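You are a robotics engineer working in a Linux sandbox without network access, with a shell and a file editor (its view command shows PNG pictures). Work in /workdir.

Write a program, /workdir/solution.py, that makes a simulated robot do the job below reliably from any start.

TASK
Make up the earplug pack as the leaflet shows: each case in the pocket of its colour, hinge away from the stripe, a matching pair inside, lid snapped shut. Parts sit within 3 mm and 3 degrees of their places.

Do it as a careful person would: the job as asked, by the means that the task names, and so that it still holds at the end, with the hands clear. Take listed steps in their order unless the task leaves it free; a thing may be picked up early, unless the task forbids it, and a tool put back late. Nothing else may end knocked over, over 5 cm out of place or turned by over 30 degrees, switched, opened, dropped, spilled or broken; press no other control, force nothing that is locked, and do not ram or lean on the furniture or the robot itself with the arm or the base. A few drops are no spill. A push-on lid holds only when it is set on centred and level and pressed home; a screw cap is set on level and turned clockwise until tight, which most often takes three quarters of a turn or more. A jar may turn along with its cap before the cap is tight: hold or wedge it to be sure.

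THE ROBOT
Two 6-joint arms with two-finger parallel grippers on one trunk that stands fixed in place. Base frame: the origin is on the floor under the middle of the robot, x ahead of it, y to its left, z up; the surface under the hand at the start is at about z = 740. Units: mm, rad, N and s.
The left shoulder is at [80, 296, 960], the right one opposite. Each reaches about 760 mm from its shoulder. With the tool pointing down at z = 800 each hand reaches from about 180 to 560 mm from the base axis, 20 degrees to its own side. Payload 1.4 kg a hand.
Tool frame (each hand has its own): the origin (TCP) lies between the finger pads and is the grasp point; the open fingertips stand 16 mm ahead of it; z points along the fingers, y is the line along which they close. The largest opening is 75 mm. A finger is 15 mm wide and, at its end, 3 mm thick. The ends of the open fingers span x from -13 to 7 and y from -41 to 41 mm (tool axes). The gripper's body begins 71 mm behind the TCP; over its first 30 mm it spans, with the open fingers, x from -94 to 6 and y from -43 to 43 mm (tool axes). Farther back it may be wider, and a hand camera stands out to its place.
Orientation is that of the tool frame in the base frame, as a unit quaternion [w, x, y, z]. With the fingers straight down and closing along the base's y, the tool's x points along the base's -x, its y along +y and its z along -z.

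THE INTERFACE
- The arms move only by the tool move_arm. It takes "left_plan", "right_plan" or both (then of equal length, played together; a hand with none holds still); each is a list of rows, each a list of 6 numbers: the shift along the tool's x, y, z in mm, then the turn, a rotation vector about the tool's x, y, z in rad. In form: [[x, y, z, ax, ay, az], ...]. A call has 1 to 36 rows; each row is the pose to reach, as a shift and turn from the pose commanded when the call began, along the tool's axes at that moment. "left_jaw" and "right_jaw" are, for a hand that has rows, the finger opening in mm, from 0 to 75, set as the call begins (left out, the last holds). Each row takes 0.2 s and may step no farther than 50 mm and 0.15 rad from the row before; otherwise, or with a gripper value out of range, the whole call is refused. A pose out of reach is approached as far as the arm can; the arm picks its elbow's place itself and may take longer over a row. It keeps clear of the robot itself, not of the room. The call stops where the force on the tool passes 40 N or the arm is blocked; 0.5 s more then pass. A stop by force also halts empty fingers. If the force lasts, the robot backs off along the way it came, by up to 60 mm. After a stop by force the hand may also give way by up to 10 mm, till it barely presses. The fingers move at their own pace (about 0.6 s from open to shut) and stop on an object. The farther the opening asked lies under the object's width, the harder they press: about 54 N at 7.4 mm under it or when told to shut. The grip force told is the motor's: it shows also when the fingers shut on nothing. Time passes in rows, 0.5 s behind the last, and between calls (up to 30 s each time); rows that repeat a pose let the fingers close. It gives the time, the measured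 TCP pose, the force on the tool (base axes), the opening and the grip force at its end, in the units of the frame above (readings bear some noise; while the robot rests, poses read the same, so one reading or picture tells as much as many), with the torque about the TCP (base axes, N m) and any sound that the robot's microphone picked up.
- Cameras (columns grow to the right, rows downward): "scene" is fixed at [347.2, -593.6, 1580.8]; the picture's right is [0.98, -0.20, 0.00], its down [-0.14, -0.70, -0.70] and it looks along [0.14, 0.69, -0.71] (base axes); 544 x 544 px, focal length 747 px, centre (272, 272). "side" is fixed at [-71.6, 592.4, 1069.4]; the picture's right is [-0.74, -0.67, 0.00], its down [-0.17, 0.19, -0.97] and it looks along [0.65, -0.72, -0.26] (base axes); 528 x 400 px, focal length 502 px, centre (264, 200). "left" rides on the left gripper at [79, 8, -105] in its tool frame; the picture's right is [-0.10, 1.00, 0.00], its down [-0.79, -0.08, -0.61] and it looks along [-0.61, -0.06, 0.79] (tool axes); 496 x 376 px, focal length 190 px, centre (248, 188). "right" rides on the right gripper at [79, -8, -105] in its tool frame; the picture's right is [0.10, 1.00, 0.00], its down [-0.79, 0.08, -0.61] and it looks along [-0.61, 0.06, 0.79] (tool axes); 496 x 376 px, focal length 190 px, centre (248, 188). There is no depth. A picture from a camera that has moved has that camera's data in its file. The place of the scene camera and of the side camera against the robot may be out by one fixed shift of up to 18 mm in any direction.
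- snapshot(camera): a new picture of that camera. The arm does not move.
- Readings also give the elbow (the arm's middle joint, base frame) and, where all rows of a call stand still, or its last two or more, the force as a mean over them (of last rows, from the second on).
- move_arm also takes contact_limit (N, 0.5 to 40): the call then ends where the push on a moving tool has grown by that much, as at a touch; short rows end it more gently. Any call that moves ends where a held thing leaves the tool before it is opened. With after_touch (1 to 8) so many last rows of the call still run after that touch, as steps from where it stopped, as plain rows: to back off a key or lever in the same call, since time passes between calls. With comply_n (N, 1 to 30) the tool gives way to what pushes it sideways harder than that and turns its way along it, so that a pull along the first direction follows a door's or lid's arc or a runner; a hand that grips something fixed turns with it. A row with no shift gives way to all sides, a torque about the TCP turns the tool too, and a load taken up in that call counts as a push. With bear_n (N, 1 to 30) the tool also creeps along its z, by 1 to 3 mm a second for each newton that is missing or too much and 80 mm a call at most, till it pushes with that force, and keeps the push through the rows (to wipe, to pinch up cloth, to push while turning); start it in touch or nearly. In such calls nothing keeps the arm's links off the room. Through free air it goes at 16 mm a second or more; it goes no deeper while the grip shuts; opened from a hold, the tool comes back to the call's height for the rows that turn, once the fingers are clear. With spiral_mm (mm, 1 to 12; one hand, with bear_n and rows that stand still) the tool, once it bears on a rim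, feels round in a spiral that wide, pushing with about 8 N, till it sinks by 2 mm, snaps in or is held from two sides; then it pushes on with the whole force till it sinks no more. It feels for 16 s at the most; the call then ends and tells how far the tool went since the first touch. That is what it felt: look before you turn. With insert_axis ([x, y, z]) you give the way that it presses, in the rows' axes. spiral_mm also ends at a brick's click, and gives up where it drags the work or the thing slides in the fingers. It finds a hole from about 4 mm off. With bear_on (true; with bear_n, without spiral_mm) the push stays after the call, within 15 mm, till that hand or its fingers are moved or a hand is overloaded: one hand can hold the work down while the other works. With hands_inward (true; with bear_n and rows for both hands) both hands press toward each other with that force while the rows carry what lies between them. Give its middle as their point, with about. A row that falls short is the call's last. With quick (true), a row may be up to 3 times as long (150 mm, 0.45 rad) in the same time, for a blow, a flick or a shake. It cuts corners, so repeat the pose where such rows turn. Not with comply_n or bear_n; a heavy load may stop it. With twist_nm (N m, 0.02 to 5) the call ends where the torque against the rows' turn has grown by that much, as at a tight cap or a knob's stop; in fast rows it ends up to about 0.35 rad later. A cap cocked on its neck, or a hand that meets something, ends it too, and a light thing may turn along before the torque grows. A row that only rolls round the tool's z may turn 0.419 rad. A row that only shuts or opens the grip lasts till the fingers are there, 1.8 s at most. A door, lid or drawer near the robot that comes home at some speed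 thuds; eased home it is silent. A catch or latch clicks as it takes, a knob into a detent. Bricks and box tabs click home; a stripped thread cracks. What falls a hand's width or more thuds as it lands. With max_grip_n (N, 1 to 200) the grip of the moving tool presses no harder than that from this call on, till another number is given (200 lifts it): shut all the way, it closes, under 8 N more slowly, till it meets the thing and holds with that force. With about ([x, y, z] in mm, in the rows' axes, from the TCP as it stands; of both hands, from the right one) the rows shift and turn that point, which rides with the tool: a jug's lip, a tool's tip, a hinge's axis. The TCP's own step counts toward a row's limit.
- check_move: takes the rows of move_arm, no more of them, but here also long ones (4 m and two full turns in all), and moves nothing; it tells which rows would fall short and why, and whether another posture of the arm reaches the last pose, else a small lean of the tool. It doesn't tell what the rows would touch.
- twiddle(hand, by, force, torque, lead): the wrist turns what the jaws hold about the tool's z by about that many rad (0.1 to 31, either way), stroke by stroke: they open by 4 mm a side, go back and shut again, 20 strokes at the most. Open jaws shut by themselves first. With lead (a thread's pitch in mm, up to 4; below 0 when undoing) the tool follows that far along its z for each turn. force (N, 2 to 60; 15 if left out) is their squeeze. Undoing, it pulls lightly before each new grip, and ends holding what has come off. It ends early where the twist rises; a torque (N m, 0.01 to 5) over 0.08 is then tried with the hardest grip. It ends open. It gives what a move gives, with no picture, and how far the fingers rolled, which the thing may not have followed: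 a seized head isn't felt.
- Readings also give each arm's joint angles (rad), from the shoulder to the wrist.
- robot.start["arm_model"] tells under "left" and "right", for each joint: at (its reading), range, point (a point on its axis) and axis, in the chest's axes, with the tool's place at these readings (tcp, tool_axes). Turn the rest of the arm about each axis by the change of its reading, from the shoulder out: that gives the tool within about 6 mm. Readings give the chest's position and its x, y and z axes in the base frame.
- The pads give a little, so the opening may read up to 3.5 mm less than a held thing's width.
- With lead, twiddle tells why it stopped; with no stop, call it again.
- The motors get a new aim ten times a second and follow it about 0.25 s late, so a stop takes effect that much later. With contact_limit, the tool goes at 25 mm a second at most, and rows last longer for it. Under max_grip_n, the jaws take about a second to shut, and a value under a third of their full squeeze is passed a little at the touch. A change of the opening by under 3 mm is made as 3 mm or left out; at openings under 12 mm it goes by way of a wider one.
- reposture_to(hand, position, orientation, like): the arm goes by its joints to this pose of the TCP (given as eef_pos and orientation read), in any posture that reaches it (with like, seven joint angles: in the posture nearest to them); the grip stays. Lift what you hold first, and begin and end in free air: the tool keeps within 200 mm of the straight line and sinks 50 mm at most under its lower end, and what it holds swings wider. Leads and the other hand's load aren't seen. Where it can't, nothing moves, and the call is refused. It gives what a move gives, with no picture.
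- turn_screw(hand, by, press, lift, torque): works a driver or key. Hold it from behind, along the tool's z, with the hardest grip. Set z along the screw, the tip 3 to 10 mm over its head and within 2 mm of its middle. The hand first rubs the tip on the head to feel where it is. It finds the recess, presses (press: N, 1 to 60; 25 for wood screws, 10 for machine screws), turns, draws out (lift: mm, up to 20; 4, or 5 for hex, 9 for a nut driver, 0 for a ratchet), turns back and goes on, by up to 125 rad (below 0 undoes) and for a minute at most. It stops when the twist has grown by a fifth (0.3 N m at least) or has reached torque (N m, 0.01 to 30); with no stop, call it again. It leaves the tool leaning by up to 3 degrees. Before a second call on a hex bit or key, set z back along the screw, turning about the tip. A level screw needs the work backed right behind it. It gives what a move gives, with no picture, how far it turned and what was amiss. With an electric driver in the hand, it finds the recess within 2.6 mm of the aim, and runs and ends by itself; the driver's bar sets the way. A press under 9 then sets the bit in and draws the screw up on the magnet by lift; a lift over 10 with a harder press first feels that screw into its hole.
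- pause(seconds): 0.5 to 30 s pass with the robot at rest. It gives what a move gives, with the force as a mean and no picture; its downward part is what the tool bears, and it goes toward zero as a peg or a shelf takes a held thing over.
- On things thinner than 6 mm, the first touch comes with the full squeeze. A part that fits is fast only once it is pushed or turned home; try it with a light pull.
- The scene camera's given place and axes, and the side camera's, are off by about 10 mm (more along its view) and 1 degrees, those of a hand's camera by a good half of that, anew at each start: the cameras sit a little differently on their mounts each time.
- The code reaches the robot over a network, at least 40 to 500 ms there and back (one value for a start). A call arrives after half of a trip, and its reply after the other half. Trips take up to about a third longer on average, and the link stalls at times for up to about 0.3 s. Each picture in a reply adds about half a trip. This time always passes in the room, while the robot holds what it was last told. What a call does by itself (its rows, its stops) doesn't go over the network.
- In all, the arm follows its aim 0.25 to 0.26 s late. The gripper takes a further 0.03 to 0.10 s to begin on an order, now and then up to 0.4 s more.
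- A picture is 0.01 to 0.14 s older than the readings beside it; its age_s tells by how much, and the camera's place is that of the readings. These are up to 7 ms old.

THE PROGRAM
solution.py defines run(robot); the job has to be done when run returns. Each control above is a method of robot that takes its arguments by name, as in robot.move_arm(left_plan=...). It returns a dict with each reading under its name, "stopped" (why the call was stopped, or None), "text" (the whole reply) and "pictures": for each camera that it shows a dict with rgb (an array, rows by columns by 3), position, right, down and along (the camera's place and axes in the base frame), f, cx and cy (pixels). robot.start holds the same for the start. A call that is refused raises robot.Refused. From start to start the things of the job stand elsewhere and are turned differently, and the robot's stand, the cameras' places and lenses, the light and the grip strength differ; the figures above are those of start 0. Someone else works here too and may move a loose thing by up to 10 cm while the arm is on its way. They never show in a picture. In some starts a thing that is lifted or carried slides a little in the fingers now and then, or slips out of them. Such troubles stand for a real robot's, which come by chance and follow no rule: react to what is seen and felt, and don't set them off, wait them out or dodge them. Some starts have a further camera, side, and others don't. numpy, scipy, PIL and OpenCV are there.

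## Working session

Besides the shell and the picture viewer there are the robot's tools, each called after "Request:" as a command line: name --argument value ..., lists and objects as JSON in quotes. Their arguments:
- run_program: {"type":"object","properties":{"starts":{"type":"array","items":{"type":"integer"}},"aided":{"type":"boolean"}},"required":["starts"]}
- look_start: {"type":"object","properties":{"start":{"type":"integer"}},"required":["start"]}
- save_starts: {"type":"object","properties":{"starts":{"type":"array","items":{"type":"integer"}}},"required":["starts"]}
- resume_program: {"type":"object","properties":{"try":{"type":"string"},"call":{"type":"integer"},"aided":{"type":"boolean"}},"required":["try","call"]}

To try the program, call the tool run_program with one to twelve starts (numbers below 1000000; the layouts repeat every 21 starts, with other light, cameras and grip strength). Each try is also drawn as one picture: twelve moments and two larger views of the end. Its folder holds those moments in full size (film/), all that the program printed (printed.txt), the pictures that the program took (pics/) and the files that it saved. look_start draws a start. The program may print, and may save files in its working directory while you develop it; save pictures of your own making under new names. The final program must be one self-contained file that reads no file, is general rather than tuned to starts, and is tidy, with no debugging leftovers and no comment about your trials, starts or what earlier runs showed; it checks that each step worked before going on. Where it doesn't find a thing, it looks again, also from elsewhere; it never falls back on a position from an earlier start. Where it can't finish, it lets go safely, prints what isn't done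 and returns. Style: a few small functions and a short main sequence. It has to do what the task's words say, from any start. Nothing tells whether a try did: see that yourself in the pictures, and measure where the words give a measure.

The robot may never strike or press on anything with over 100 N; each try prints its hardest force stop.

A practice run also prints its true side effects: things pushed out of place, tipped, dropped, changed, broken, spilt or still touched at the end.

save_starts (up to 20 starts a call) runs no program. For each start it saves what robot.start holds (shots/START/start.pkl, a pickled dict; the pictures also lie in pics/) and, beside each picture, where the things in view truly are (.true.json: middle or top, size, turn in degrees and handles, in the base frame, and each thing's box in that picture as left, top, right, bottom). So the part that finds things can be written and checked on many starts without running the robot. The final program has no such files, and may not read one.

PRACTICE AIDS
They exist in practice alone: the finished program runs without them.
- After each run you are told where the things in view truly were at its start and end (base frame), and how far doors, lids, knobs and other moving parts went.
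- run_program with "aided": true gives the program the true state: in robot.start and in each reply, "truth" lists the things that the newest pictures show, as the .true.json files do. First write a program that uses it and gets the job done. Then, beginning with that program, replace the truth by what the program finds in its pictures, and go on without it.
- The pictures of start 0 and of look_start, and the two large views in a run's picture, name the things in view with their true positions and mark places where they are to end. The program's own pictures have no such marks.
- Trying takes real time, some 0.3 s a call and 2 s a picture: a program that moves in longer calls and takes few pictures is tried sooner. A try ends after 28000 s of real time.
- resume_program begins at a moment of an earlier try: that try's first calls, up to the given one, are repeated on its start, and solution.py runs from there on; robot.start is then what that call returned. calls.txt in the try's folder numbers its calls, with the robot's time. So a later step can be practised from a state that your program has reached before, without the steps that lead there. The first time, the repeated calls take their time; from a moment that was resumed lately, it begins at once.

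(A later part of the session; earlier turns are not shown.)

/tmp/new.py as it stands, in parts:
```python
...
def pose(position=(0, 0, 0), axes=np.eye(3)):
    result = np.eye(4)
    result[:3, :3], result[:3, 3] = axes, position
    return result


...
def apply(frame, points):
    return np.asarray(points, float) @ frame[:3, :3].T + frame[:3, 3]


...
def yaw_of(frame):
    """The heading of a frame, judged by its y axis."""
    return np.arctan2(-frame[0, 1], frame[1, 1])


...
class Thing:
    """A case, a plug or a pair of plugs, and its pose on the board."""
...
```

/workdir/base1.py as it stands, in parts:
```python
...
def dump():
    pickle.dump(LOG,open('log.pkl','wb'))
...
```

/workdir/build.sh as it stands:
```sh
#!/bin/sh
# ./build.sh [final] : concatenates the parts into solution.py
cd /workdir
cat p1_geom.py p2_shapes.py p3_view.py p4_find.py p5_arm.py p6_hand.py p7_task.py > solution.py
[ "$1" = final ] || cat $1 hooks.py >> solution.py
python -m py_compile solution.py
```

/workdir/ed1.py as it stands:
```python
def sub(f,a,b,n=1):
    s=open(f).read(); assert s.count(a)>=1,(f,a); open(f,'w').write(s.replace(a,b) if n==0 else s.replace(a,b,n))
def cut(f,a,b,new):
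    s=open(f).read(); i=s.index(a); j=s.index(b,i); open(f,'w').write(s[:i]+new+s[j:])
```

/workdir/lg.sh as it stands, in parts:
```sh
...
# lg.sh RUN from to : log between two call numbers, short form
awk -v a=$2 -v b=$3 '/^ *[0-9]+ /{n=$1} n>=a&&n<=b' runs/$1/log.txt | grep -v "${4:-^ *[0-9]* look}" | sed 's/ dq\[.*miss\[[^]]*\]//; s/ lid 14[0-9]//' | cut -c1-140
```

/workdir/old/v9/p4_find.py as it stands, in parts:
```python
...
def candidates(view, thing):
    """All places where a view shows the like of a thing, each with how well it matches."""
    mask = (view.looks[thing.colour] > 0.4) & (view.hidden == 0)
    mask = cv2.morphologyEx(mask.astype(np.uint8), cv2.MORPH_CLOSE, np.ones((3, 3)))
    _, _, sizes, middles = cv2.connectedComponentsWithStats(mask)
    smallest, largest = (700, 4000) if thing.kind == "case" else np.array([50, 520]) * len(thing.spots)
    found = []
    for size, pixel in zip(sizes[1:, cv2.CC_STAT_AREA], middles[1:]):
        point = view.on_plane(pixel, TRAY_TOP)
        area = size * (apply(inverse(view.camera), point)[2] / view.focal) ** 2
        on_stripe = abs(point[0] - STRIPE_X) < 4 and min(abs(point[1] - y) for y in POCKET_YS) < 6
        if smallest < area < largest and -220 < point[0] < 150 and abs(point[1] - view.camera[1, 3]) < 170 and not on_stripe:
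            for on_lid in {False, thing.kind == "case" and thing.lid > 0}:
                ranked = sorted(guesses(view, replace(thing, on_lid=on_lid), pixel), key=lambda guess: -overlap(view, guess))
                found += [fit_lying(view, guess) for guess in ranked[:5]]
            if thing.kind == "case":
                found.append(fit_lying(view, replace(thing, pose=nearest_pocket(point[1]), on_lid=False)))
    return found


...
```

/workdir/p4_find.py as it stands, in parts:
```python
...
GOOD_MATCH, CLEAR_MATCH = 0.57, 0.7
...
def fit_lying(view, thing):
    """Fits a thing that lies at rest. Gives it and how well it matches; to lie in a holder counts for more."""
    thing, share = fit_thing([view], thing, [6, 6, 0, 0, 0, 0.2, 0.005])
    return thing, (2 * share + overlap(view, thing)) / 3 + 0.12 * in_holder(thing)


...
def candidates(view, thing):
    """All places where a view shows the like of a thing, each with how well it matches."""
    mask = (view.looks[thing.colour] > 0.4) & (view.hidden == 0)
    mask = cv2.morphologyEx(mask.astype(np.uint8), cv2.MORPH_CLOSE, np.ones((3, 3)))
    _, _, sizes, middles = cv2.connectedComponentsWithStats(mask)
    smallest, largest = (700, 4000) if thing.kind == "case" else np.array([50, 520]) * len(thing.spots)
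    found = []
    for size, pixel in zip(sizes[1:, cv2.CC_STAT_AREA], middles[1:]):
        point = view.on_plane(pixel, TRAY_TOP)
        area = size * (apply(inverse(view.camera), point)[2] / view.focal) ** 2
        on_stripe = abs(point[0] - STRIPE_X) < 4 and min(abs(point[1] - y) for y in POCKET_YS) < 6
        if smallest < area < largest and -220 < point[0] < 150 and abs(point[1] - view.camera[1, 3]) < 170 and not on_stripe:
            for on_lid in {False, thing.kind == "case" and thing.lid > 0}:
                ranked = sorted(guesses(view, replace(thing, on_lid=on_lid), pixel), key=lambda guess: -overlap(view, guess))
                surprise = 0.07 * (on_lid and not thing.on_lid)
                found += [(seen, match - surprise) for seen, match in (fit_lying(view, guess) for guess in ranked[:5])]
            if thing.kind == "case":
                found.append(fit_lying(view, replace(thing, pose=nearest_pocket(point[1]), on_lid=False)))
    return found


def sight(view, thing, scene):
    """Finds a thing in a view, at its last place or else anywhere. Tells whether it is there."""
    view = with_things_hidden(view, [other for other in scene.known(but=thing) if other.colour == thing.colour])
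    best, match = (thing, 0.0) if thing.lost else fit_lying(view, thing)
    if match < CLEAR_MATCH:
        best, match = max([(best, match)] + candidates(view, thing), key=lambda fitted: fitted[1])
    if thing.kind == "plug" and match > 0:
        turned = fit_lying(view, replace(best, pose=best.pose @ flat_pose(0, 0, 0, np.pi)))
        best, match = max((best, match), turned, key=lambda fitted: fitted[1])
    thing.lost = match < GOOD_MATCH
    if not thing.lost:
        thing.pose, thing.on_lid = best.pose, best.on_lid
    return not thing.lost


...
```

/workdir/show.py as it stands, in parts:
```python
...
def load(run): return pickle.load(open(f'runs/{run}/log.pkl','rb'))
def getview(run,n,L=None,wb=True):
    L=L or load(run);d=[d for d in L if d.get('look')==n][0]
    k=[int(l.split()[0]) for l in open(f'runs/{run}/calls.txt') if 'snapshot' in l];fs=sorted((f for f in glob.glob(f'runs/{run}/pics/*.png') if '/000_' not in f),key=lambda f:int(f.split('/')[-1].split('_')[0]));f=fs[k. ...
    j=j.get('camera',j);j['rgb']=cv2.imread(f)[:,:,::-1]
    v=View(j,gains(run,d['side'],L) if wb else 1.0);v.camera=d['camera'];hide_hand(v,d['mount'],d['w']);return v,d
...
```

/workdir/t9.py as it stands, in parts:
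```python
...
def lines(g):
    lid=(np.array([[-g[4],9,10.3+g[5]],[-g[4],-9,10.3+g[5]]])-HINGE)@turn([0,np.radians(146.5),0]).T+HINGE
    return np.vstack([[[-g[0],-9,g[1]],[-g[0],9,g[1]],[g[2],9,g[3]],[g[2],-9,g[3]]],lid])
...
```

```bash
cd /workdir && for s in 1101 1102 1103 1104 1105 1106; do grep -E "spot .* case" runs/051_start$s/log.txt | head -8 | awk '{printf "%s %s  ", $2, $(NF>6?NF-2:NF)}'; echo; done; grep -n "ROCK_BACK right yellow" -A95 runs/051_start1105/log.txt | grep -v " look (" | sed 's/ dq\[.*miss\[[^]]*\]//; s/ lid 14[0-9]//' | cut -c1-140 | head -90
```

```text
red p-0.0  red 0.71  green p0.0  green 0.78  yellow p0.0  yellow 0.78  blue p0.0  blue 0.76  
red p0.0  red 0.76  green p-0.0  green 0.73  yellow p-0.0  yellow 0.80  blue p-0.0  blue 0.74  
red p0.0  red 0.76  green p-0.0  green 0.74  yellow p0.0  yellow 0.79  blue p-0.0  blue 0.83  
red p0.0  red 0.74  green p0.0  green 0.76  yellow p0.0  yellow 0.80  blue p0.0  blue 0.67  
red p0.0  red 0.77  green p0.0  green 0.80  yellow p0.0  yellow 0.82  blue p0.0  blue 0.77  
red p0.0  red 0.78  green p0.0  green 0.76  yellow p-0.0  yellow 0.79  blue p-0.0  blue 0.75  
241:ROCK_BACK right yellow case
243- 144 r 10r (86.5,-244.7,33.9|r-0.1 p35.1 y-0.4) w13.0 F[0 0 0] 
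244- 145 r 9r (88.1,-241.2,17.1|r-0.1 p35.2 y-0.5) w13.0 F[ 0 -1  1] 
245- 146 r 7r (87.8,-237.6,5.1|r-0.2 p35.0 y-0.5) w13.0 F[-4 -1  0] 
246- 147 r 8r (89.0,-237.7,45.4|r-0.1 p35.4 y-0.6) w13.0 F[ 0 -1  0] 
247-PICK right yellow case
248- 148 r 16r (92.8,-226.2,44.5|r-0.1 p28.0 y-32.1) w16.2 F[ 0  0 -1] 
250-       yellow case (89.6,-243.4,0.0|r0.0 p-0.0 y-128.5) d[ 2.8 -1.1  0. ] sh 0.69 ov 0.91 TRUE [  89.  -243.    -0.2] t0 y234
251- 150 r 9r (98.2,-227.6,8.5|r0.3 p28.1 y-38.3) w16.2 F[-1  0  0] 
253-       yellow case (89.3,-243.1,0.0|r0.0 p0.0 y-128.6) d[-0.3  0.3 -0. ] sh 0.62 ov 0.88 TRUE [  89.  -243.    -0.2] t0 y234
254- 152 r 6r (97.7,-227.5,7.3|r1.4 p26.4 y-38.2) w16.2 F[4 1 0] 
256-       yellow case (89.3,-243.3,0.0|r-0.0 p0.0 y-128.4) d[-0.  -0.2 -0. ] sh 0.66 ov 0.87 TRUE [  89.  -243.    -0.2] t0 y234
257- 154 r 6r (97.8,-227.4,7.3|r1.5 p26.4 y-38.2) w1.7 F[4 2 0] 
258-SET_DOWN right yellow case (-55.0,0.0,0.0|r0.0 p-0.0 y-0.0)
259- 155 r 8r (98.8,-226.9,46.7|r1.6 p26.5 y-38.2) w1.7 F[1 0 1] 
260- 156 r 36r (-70.3,-4.3,44.7|r-0.1 p26.1 y89.7) w1.7 F[0 1 0] 
262-       yellow case (-53.0,-0.4,37.8|r-0.3 p1.3 y-0.7) d[-0.   0.1 -0.3] sh 0.68 ov 0.82 TRUE [-53.   -1.   37.8] t1 y0
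263- 158 r 9r (-71.0,-2.5,12.7|r-0.0 p26.4 y90.1) w1.7 F[-1  0  0] 
264- 159 r 6r (-72.8,-3.9,7.5|r0.5 p26.1 y89.9) w1.7 F[ 1 -1  0] 
265-LET_GO right yellow case (-55.0,0.0,0.0|r0.0 p-0.0 y-0.0)
266- 160 r 3r (-72.7,-3.9,7.5|r0.5 p26.1 y90.1) w11.5 F[0 0 1] 
267- 161 r 7r (-70.4,-1.1,16.5|r-0.4 p26.6 y90.0) w11.5 F[3 1 0] 
268- 162 r 7r (-68.5,0.0,47.3|r-0.7 p26.9 y90.2) w11.5 F[ 0 -1 -1] 
269- 163 r 36r (-186.9,-369.7,178.3|r0.0 p9.8 y-0.0) w11.5 F[-3  0 -2] 
270-PICK left yellow case
271- 164 l 22r (-55.9,-0.8,46.3|r-0.2 p28.2 y0.2) w47.0 F[ 1 -1  0] 
273-       yellow case (-55.4,-1.6,-0.0|r-0.0 p0.0 y-0.0) d[-0.4 -1.6 -0. ] sh 0.61 ov 0.84 TRUE [-56.   -2.   -0.2] t0 y0
274-       spot yellow case (-12.8,-1.9,-0.0|r0.0 p0.0 y179.5) 0.77 ON LID
275-       spot yellow case (-12.8,-1.9,-0.0|r0.0 p0.0 y179.5) 0.77 ON LID
276-TROUBLE in pick the yellow case isn't where it was
277-SEAT_CASE yellow
278-SEARCH yellow case
279- 166 l 10r (-31.6,98.8,55.5|r-0.0 p12.1 y0.2) w14.1 F[-4  2  0] 
281-       spot yellow case (-55.8,-1.9,-0.0|r0.0 p0.0 y1.3) 0.73 
282-       spot yellow case (-13.3,-2.7,0.0|r-0.0 p-0.0 y-178.6) 0.69 ON LID
283-PICK left yellow case
284- 168 l 10r (-59.2,-1.8,43.2|r0.0 p27.7 y1.2) w47.0 F[ 2 -1  0] 
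286-       yellow case (-55.4,-1.6,-0.0|r0.0 p0.0 y-0.5) d[ 0.4  0.3 -0. ] sh 0.58 ov 0.84 TRUE [-56.   -2.   -0.2] t0 y0
287-       spot yellow case (-13.1,-1.5,-0.0|r-0.0 p0.0 y179.8) 0.72 ON LID
288-       spot yellow case (-13.1,-1.5,-0.0|r-0.0 p0.0 y179.8) 0.72 ON LID
289-TROUBLE in pick the yellow case isn't where it was
290-SEAT_CASE yellow
291-SEARCH yellow case
292- 170 l 10r (-32.8,99.0,55.7|r0.1 p12.1 y0.1) w14.1 F[-2  1  1] 
294-       spot yellow case (-55.8,-1.9,-0.0|r0.0 p0.0 y1.7) 0.72 
295-       spot yellow case (-13.0,-2.7,0.0|r0.0 p-0.0 y-178.8) 0.67 ON LID
296-PICK left yellow case
297- 172 l 10r (-60.7,-2.0,41.1|r0.2 p27.5 y1.6) w47.0 F[-1  2  0] 
299-       yellow case (-55.4,-1.6,-0.0|r0.0 p0.0 y-0.2) d[ 0.4  0.3 -0. ] sh 0.61 ov 0.84 TRUE [-56.   -2.   -0.2] t0 y0
300-       spot yellow case (-55.6,-1.5,-0.0|r-0.0 p-0.0 y-1.8) 0.74 
301-       spot yellow case (-12.6,-1.8,0.0|r0.0 p0.0 y180.0) 0.71 ON LID
302- 174 l 9r (-59.2,-1.9,7.3|r0.2 p27.9 y-1.9) w47.0 F[-3  2  0] 
304-       yellow case (-55.2,-1.3,0.0|r-0.0 p0.0 y-0.6) d[0.4 0.2 0. ] sh 0.58 ov 0.74 TRUE [-56.   -2.   -0.2] t0 y0
305- 176 l 6r (-59.1,-1.6,7.1|r0.1 p27.8 y-1.9) w34.0 F[-2  1  0] 
306-PUT left yellow case
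307- 177 l 8r (-57.6,-2.1,46.1|r0.1 p28.1 y-2.0) w34.0 F[-1  0 -1] 
308- 178 l 9r (34.1,25.9,45.1|r-0.4 p28.7 y-0.2) w34.0 F[-2  2  0] 
310-       yellow case (37.5,26.1,37.0|r-0.4 p1.1 y0.1) d[ 0.  -0.  -0.3] sh 0.75 ov 0.79 TRUE [38.  26.  36.8] t1 y0
311- 180 l 7r (32.7,27.4,18.7|r-0.1 p30.1 y-0.3) w34.0 F[ 3 -1  0] 
313-       yellow case (37.1,27.5,11.4|r-0.1 p-0.4 y-0.1) d[ 0.  -0.1 -0.3] sh 0.82 ov 0.63 TRUE [37.  28.  11.8] t2 y0
314- 182 l 6r (32.4,25.9,18.5|r-0.7 p29.9 y-0.0) w34.0 F[-1  0  0] 
316-       yellow case (36.6,25.6,11.4|r-0.7 p-0.2 y0.2) d[ 0.  -0.1 -0.3] sh 0.78 ov 0.63 TRUE [36.  26.  11.8] t2 y0
317- 184 l 8r (30.1,27.2,11.3|r-0.3 p29.2 y0.0) w34.0 F[0 0 1] 
319-       yellow case (34.2,27.0,4.0|r-0.3 p0.7 y0.2) d[ 0.  -0.  -0.3] sh 0.76 ov 0.62 TRUE [34.  27.   4.8] t1 y0
320- 186 l 10r (30.3,26.9,11.9|r-0.3 p29.3 y-0.0) w34.0 F[-3  1  0] 
321-LET_GO left yellow case (35.5,27.4,3.5|r0.0 p-0.0 y-0.0)
322- 187 l 3r (30.2,27.0,11.4|r-0.3 p29.3 y-0.0) w44.1 F[ 0  0 -1] 
323- 188 l 7r (32.3,25.7,18.2|r-0.7 p29.9 y-0.0) w44.1 F[-1  0  0] 
324- 189 l 7r (33.5,25.2,47.8|r-0.9 p30.3 y0.0) w44.1 F[-1  1  0] 
325-INSPECT yellow case
326- 190 l 11r (9.3,72.1,55.8|r-0.1 p12.0 y0.1) w14.1 F[-4  2 -1] 
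328- 192 l 9r (9.6,-18.5,55.6|r0.1 p20.0 y-0.2) w14.1 F[-6  4  0] 
330-       yellow case (35.2,28.9,3.0|r-0.5 p-0.4 y0.3) d[-0.   1.5 -0.5] lid -0 sh 0.55 ov 0.37 TRUE [34.  27.   3.8] t0 y0
331-       yellow case (35.2,26.9,2.9|r0.5 p0.3 y0.9) d[-0.  -0.5 -0.6] sh 0.80 ov 0.48 TRUE [34.  27.   3.8] t0 y0
332-  TR seat_case yellow f [-27.1 -46.2  51.6] lid 150.2 case [34. 27.  9.] 0.0 0 tray [30.  0.] 0.0
333-CHECKPOINT 193
334-SCATTER (16.1,142.0,0.0|r0.0 p-0.0 y175.0)
335-PICK left green case
336- 194 l 17r (21.8,235.9,42.5|r0.0 p27.9 y0.2) w47.0 F[-1  0  0] 
```

```bash
cd /workdir && cat show.py && cat t58.py && nproc
```

```text
from dev import *
def load(run): return pickle.load(open(f'runs/{run}/log.pkl','rb'))
def getview(run,n,L=None,wb=True):
    L=L or load(run);d=[d for d in L if d.get('look')==n][0]
    k=[int(l.split()[0]) for l in open(f'runs/{run}/calls.txt') if 'snapshot' in l];fs=sorted((f for f in glob.glob(f'runs/{run}/pics/*.png') if '/000_' not in f),key=lambda f:int(f.split('/')[-1].split('_')[0]));f=fs[k.index(n if n in k else n-1)];j=json.load(open(f[:-4]+'.json'))
    j=j.get('camera',j);j['rgb']=cv2.imread(f)[:,:,::-1]
    v=View(j,gains(run,d['side'],L) if wb else 1.0);v.camera=d['camera'];hide_hand(v,d['mount'],d['w']);return v,d
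_G={}
def gains(run,side,L):
    if (run,side) not in _G: _G[run,side]=white_balance(getview(run,[d['look'] for d in L if 'look' in d and d['side']==side][0],L,False)[0])
    return _G[run,side]
def crop(run,n,half=(62,50),s=4,things=None,over=True,g=.7):
    L=load(run);v,d=getview(run,n,L)
    T=things or [Thing(*e['thing']) for e in L if e.get('fit')==n][-1:]
    O=[body_outline(v,apply(inverse(v.camera)@t.pose,t.corners()),t.parts(),t.colour+' tint',CASE_LINES if t.kind=='case' else []) for t in T]
    c=v.pixels(T[0].pose[:3,3]+[10*(T[0].kind=='case'),0,10*(T[0].kind=='case')] if T else d['tips'][:3,3])
    c=np.clip(c,half,np.array([496,376])-half).astype(int)
    im=draw(v,O if over else [],s=s,g=g)[s*(c[1]-half[1]):s*(c[1]+half[1]),s*(c[0]-half[0]):s*(c[0]+half[0])].copy()
    cv2.putText(im,str(n),(3,14),0,.5,(255,255,255));return im
if __name__=='__main__':
    a=sys.argv;o={k:eval(v) for k,v in (x.split('=') for x in a[3:])};n=o.pop('n',3)
    cv2.imwrite('v/a.png',grid([crop(a[1],int(k),**o) for k in a[2].split(',')],n))
"""offline survey regression"""
from show import *
from multiprocessing import Pool
import re
def job(run):
    T=open(f'runs/{run}/log.txt').read();sc=Scene();t0=time.process_time();M=[]
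    for m in re.finditer(r'SURVEY.*\n(?:(?!.* look ).*\n)* *\d+ look.*\n.*\n *(\d+) look',T):
        v,d=getview(run,int(m.group(1)))
        for t in sc.things:
            if t.lost and sight(v,t,sc): M.append(fit_lying(v,t)[1])
    want=dict(red=165,green=235,blue=-165,yellow=-235)
    bad=[f"{t} {t.lost} {t.on_lid} {t.pose[:3,3].round()} {np.degrees(yaw_of(t.pose)):.0f}" for t in sc.things if t.lost or t.on_lid or not(on_stand(t) if t.kind=='plug' else np.abs(t.pose[:2,3]-(25,want[t.colour])).max()<2 and abs(yaw_of(t.pose))<.06)]
    return run,round(time.process_time()-t0,1),round(min(M),2),bad
for r in Pool(2).map(job,[r[5:] for r in sorted(glob.glob(f'runs/{sys.argv[1]}*'))]): print(*r)
2
```

```bash
cd /workdir && ./build.sh && cat > t74.py <<'E'
"""upright against on-lid scores, by kind of view"""
from show import *
from multiprocessing import Pool
import re
def job(run):
    L=load(run);out=[];lines=open(f'runs/{run}/log.txt').read().split('\n')
    try: B=[np.array(u['centre']) for d in L for u in d.get('truth') or [] if u['name']=='earplug board'][0]
    except IndexError: return out
    todo=[]
    for i,l in enumerate(lines):
        w=l.split()
        if w and w[0] in('PICK','SEARCH') and w[-1]=='case':
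            n=next((int(x.split()[0]) for x in lines[i+1:i+12] if ' look (' in x),None)
            if n: todo.append((w[0],w[-2],n))
        if w and w[0]=='SURVEY':
            ns=[int(x.split()[0]) for x in lines[i+1:i+14] if ' look (' in x]
            if len(ns)>1: todo+=[('SURVEY',c,ns[1]) for c in (('red','green') if w[1]=='left' else ('blue','yellow'))]
    for kind,c,n in todo:
        try: v,d=getview(run,n,L)
        except Exception: continue
        F=candidates(v,Thing('case',c,pose(),on_lid=True))
        up=max([f for f in F if not f[0].on_lid],key=lambda f:f[1],default=None);on=max([f for f in F if f[0].on_lid],key=lambda f:f[1],default=None)
        if not up or not on: continue
        best=max(up,on,key=lambda f:f[1])[0];mid=apply(best.pose,(18,0,0))
        T=[u for u in d['truth'] if u['name']=='tinted case']
        if not T: continue
        u=min(T,key=lambda u:np.linalg.norm((u['centre']-B)[:2]-mid[:2]))
        if np.linalg.norm((u['centre']-B)[:2]-mid[:2])>30: continue
        out.append((run,n,kind,c,u['tilt'],u['yaw']+90,up[1],on[1],np.degrees(yaw_of(up[0].pose)),np.degrees(yaw_of(on[0].pose)),*(u['centre']-B)[:2]))
    return out
R=sum(Pool(2).map(job,[r[5:] for p in sys.argv[1:] for r in sorted(glob.glob(f'runs/{p}*'))]),[])
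pickle.dump(R,open('onlid.pkl','wb'))
for kind in('SURVEY','PICK','SEARCH'):
    for name,f in(('upright',lambda r:r[4]<4),('tipped',lambda r:r[4]>28)):
        D=np.array([r[7]-r[6] for r in R if r[2]==kind and f(r)])
        if len(D): print(kind,name,len(D),'on-up percentiles',np.percentile(D,[0,5,25,50,75,95,100]).round(2).tolist())
E
time python t74.py 051 050 046
```

```text
SURVEY upright 96 on-up percentiles [-0.21, -0.15, -0.11, -0.09, -0.06, -0.02, 0.02]
PICK upright 257 on-up percentiles [-0.35, -0.24, -0.18, -0.15, -0.09, 0.03, 0.14]
PICK tipped 25 on-up percentiles [-0.03, 0.02, 0.07, 0.18, 0.21, 0.25, 0.29]
SEARCH upright 35 on-up percentiles [-0.31, -0.27, -0.22, -0.17, -0.11, -0.02, 0.07]
SEARCH tipped 25 on-up percentiles [0.01, 0.02, 0.11, 0.16, 0.19, 0.25, 0.28]
real	1m37.429s
user	3m5.213s
sys	0m0.933s
```

```bash
cd /workdir && python - <<'E'
import pickle
R=pickle.load(open('onlid.pkl','rb'))
for r in R:
    d=r[7]-r[6]
    if (r[4]<4 and d>(-0.05 if r[2]=='SEARCH' else 0.02)) or (r[4]>28 and d<0.09): print(*[round(float(x),2) if not isinstance(x,str) else x for x in r],round(d,2))
E
```

```text
051_start1101 40.0 PICK red 33.0 0.0 0.69 0.76 -177.88 1.35 -26.0 161.0 0.07
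051_start1101 201.0 PICK green 33.0 -50.0 0.61 0.62 127.27 -51.26 -29.0 221.0 0.01
051_start1101 225.0 PICK green 0.0 0.0 0.68 0.73 0.77 179.13 -56.0 2.0 0.05
051_start1102 191.0 PICK yellow 33.0 40.0 0.69 0.75 -139.85 39.64 -43.0 -232.0 0.06
051_start1102 201.0 PICK yellow 0.0 39.0 0.79 0.84 38.96 -139.45 -48.0 -235.0 0.05
051_start1104 38.0 PICK red 33.0 21.0 0.65 0.71 -157.75 20.72 -21.0 167.0 0.07
051_start1104 110.0 PICK yellow 34.0 209.0 0.52 0.49 -175.91 -0.48 -35.0 -260.0 -0.03
051_start1105 57.0 PICK red 33.0 -71.0 0.6 0.65 114.37 -66.25 -33.0 206.0 0.05
051_start1105 141.0 SEARCH yellow 31.0 235.0 0.83 0.84 55.12 -122.22 85.0 -249.0 0.01
051_start1105 165.0 PICK yellow 0.0 0.0 0.71 0.84 -2.83 179.46 -56.0 -2.0 0.13
051_start1105 167.0 SEARCH yellow 0.0 0.0 0.73 0.69 1.34 -178.62 -56.0 -2.0 -0.04
051_start1105 169.0 PICK yellow 0.0 0.0 0.68 0.79 2.85 179.84 -56.0 -2.0 0.11
051_start1105 171.0 SEARCH yellow 0.0 0.0 0.72 0.67 1.71 -178.79 -56.0 -2.0 -0.04
051_start1105 173.0 PICK yellow 0.0 0.0 0.74 0.78 -1.81 179.97 -56.0 -2.0 0.04
051_start1105 250.0 PICK green 34.0 175.0 0.61 0.69 -4.66 176.16 9.0 145.0 0.09
050_start1091 51.0 PICK red 0.0 53.0 0.65 0.7 55.78 -127.38 -37.0 158.0 0.04
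050_start1091 277.0 PICK blue 0.0 38.0 0.68 0.72 40.57 -141.36 -30.0 -189.0 0.04
050_start1092 47.0 PICK red 0.0 -51.0 0.72 0.78 -53.22 129.67 -32.0 178.0 0.07
050_start1093 36.0 PICK red 0.0 0.0 0.73 0.77 -3.41 177.01 25.0 235.0 0.04
050_start1094 47.0 PICK red 0.0 56.0 0.61 0.68 61.41 -119.65 -27.0 134.0 0.07
050_start1094 96.0 PICK yellow 0.0 -11.0 0.61 0.75 -11.82 168.38 -34.0 -231.0 0.14
050_start1095 34.0 PICK red 0.0 -10.0 0.65 0.68 -12.8 171.99 -41.0 152.0 0.03
050_start1095 97.0 PICK yellow 0.0 89.0 0.77 0.8 91.39 -84.29 -37.0 -1.0 0.03
050_start1095 114.0 SEARCH yellow 0.0 144.0 0.9 0.88 143.73 -35.52 86.0 -263.0 -0.02
050_start1096 67.0 SEARCH red 32.0 54.0 0.57 0.62 -121.96 56.69 -19.0 132.0 0.05
050_start1096 72.0 SEARCH red 32.0 54.0 0.59 0.64 -122.5 56.22 -19.0 132.0 0.04
050_start1096 77.0 SEARCH red 32.0 54.0 0.58 0.6 -123.67 56.66 -19.0 132.0 0.02
050_start1096 82.0 SEARCH red 32.0 54.0 0.6 0.64 -123.04 56.09 -19.0 132.0 0.04
050_start1097 220.0 PICK green 0.0 249.0 0.8 0.88 -110.78 69.36 40.0 162.0 0.08
050_start1098 54.0 SEARCH red 0.0 61.0 0.78 0.77 62.04 -118.21 91.0 215.0 -0.02
050_start1098 206.0 SEARCH green 0.0 236.0 0.75 0.82 -122.23 57.08 -10.0 190.0 0.07
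050_start1098 279.0 SEARCH blue 34.0 12.0 0.74 0.77 -167.23 10.08 73.0 -131.0 0.04
050_start1098 281.0 PICK blue 34.0 12.0 0.65 0.69 -175.34 11.21 73.0 -131.0 0.05
046_start1061 45.0 PICK yellow 0.0 -34.0 0.59 0.64 -41.06 142.78 -17.0 -207.0 0.04
```

```bash
cd /workdir && python - <<'E'
from ed1 import *
sub('p4_find.py', '''                surprise = 0.07 * (on_lid and not thing.on_lid)
                found += [(seen, match - surprise) for seen, match in (fit_lying(view, guess) for guess in ranked[:5])]
''','''                found += [fit_lying(view, guess) for guess in ranked[:5]]
''')
sub('p4_find.py', '''        best, match = max([(best, match)] + candidates(view, thing), key=lambda fitted: fitted[1])
''','''        doubt = 0.0 if thing.on_lid else 0.07 if match < GOOD_MATCH else 0.2  # a case on its lid looks like one turned round
        rivals = [(rival, its_match - doubt * rival.on_lid) for rival, its_match in candidates(view, thing)]
        best, match = max([(best, match)] + rivals, key=lambda fitted: fitted[1])
''')
E
sed -n '/^def sight/,/^def stripes_in/p' p4_find.py; ./build.sh
```

```text
def sight(view, thing, scene):
    """Finds a thing in a view, at its last place or else anywhere. Tells whether it is there."""
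    view = with_things_hidden(view, [other for other in scene.known(but=thing) if other.colour == thing.colour])
    best, match = (thing, 0.0) if thing.lost else fit_lying(view, thing)
    if match < CLEAR_MATCH:
        doubt = 0.0 if thing.on_lid else 0.07 if match < GOOD_MATCH else 0.2  # a case on its lid looks like one turned round
        rivals = [(rival, its_match - doubt * rival.on_lid) for rival, its_match in candidates(view, thing)]
        best, match = max([(best, match)] + rivals, key=lambda fitted: fitted[1])
    if thing.kind == "plug" and match > 0:
        turned = fit_lying(view, replace(best, pose=best.pose @ flat_pose(0, 0, 0, np.pi)))
        best, match = max((best, match), turned, key=lambda fitted: fitted[1])
    thing.lost = match < GOOD_MATCH
    if not thing.lost:
        thing.pose, thing.on_lid = best.pose, best.on_lid
    return not thing.lost


def stripes_in(view):
```

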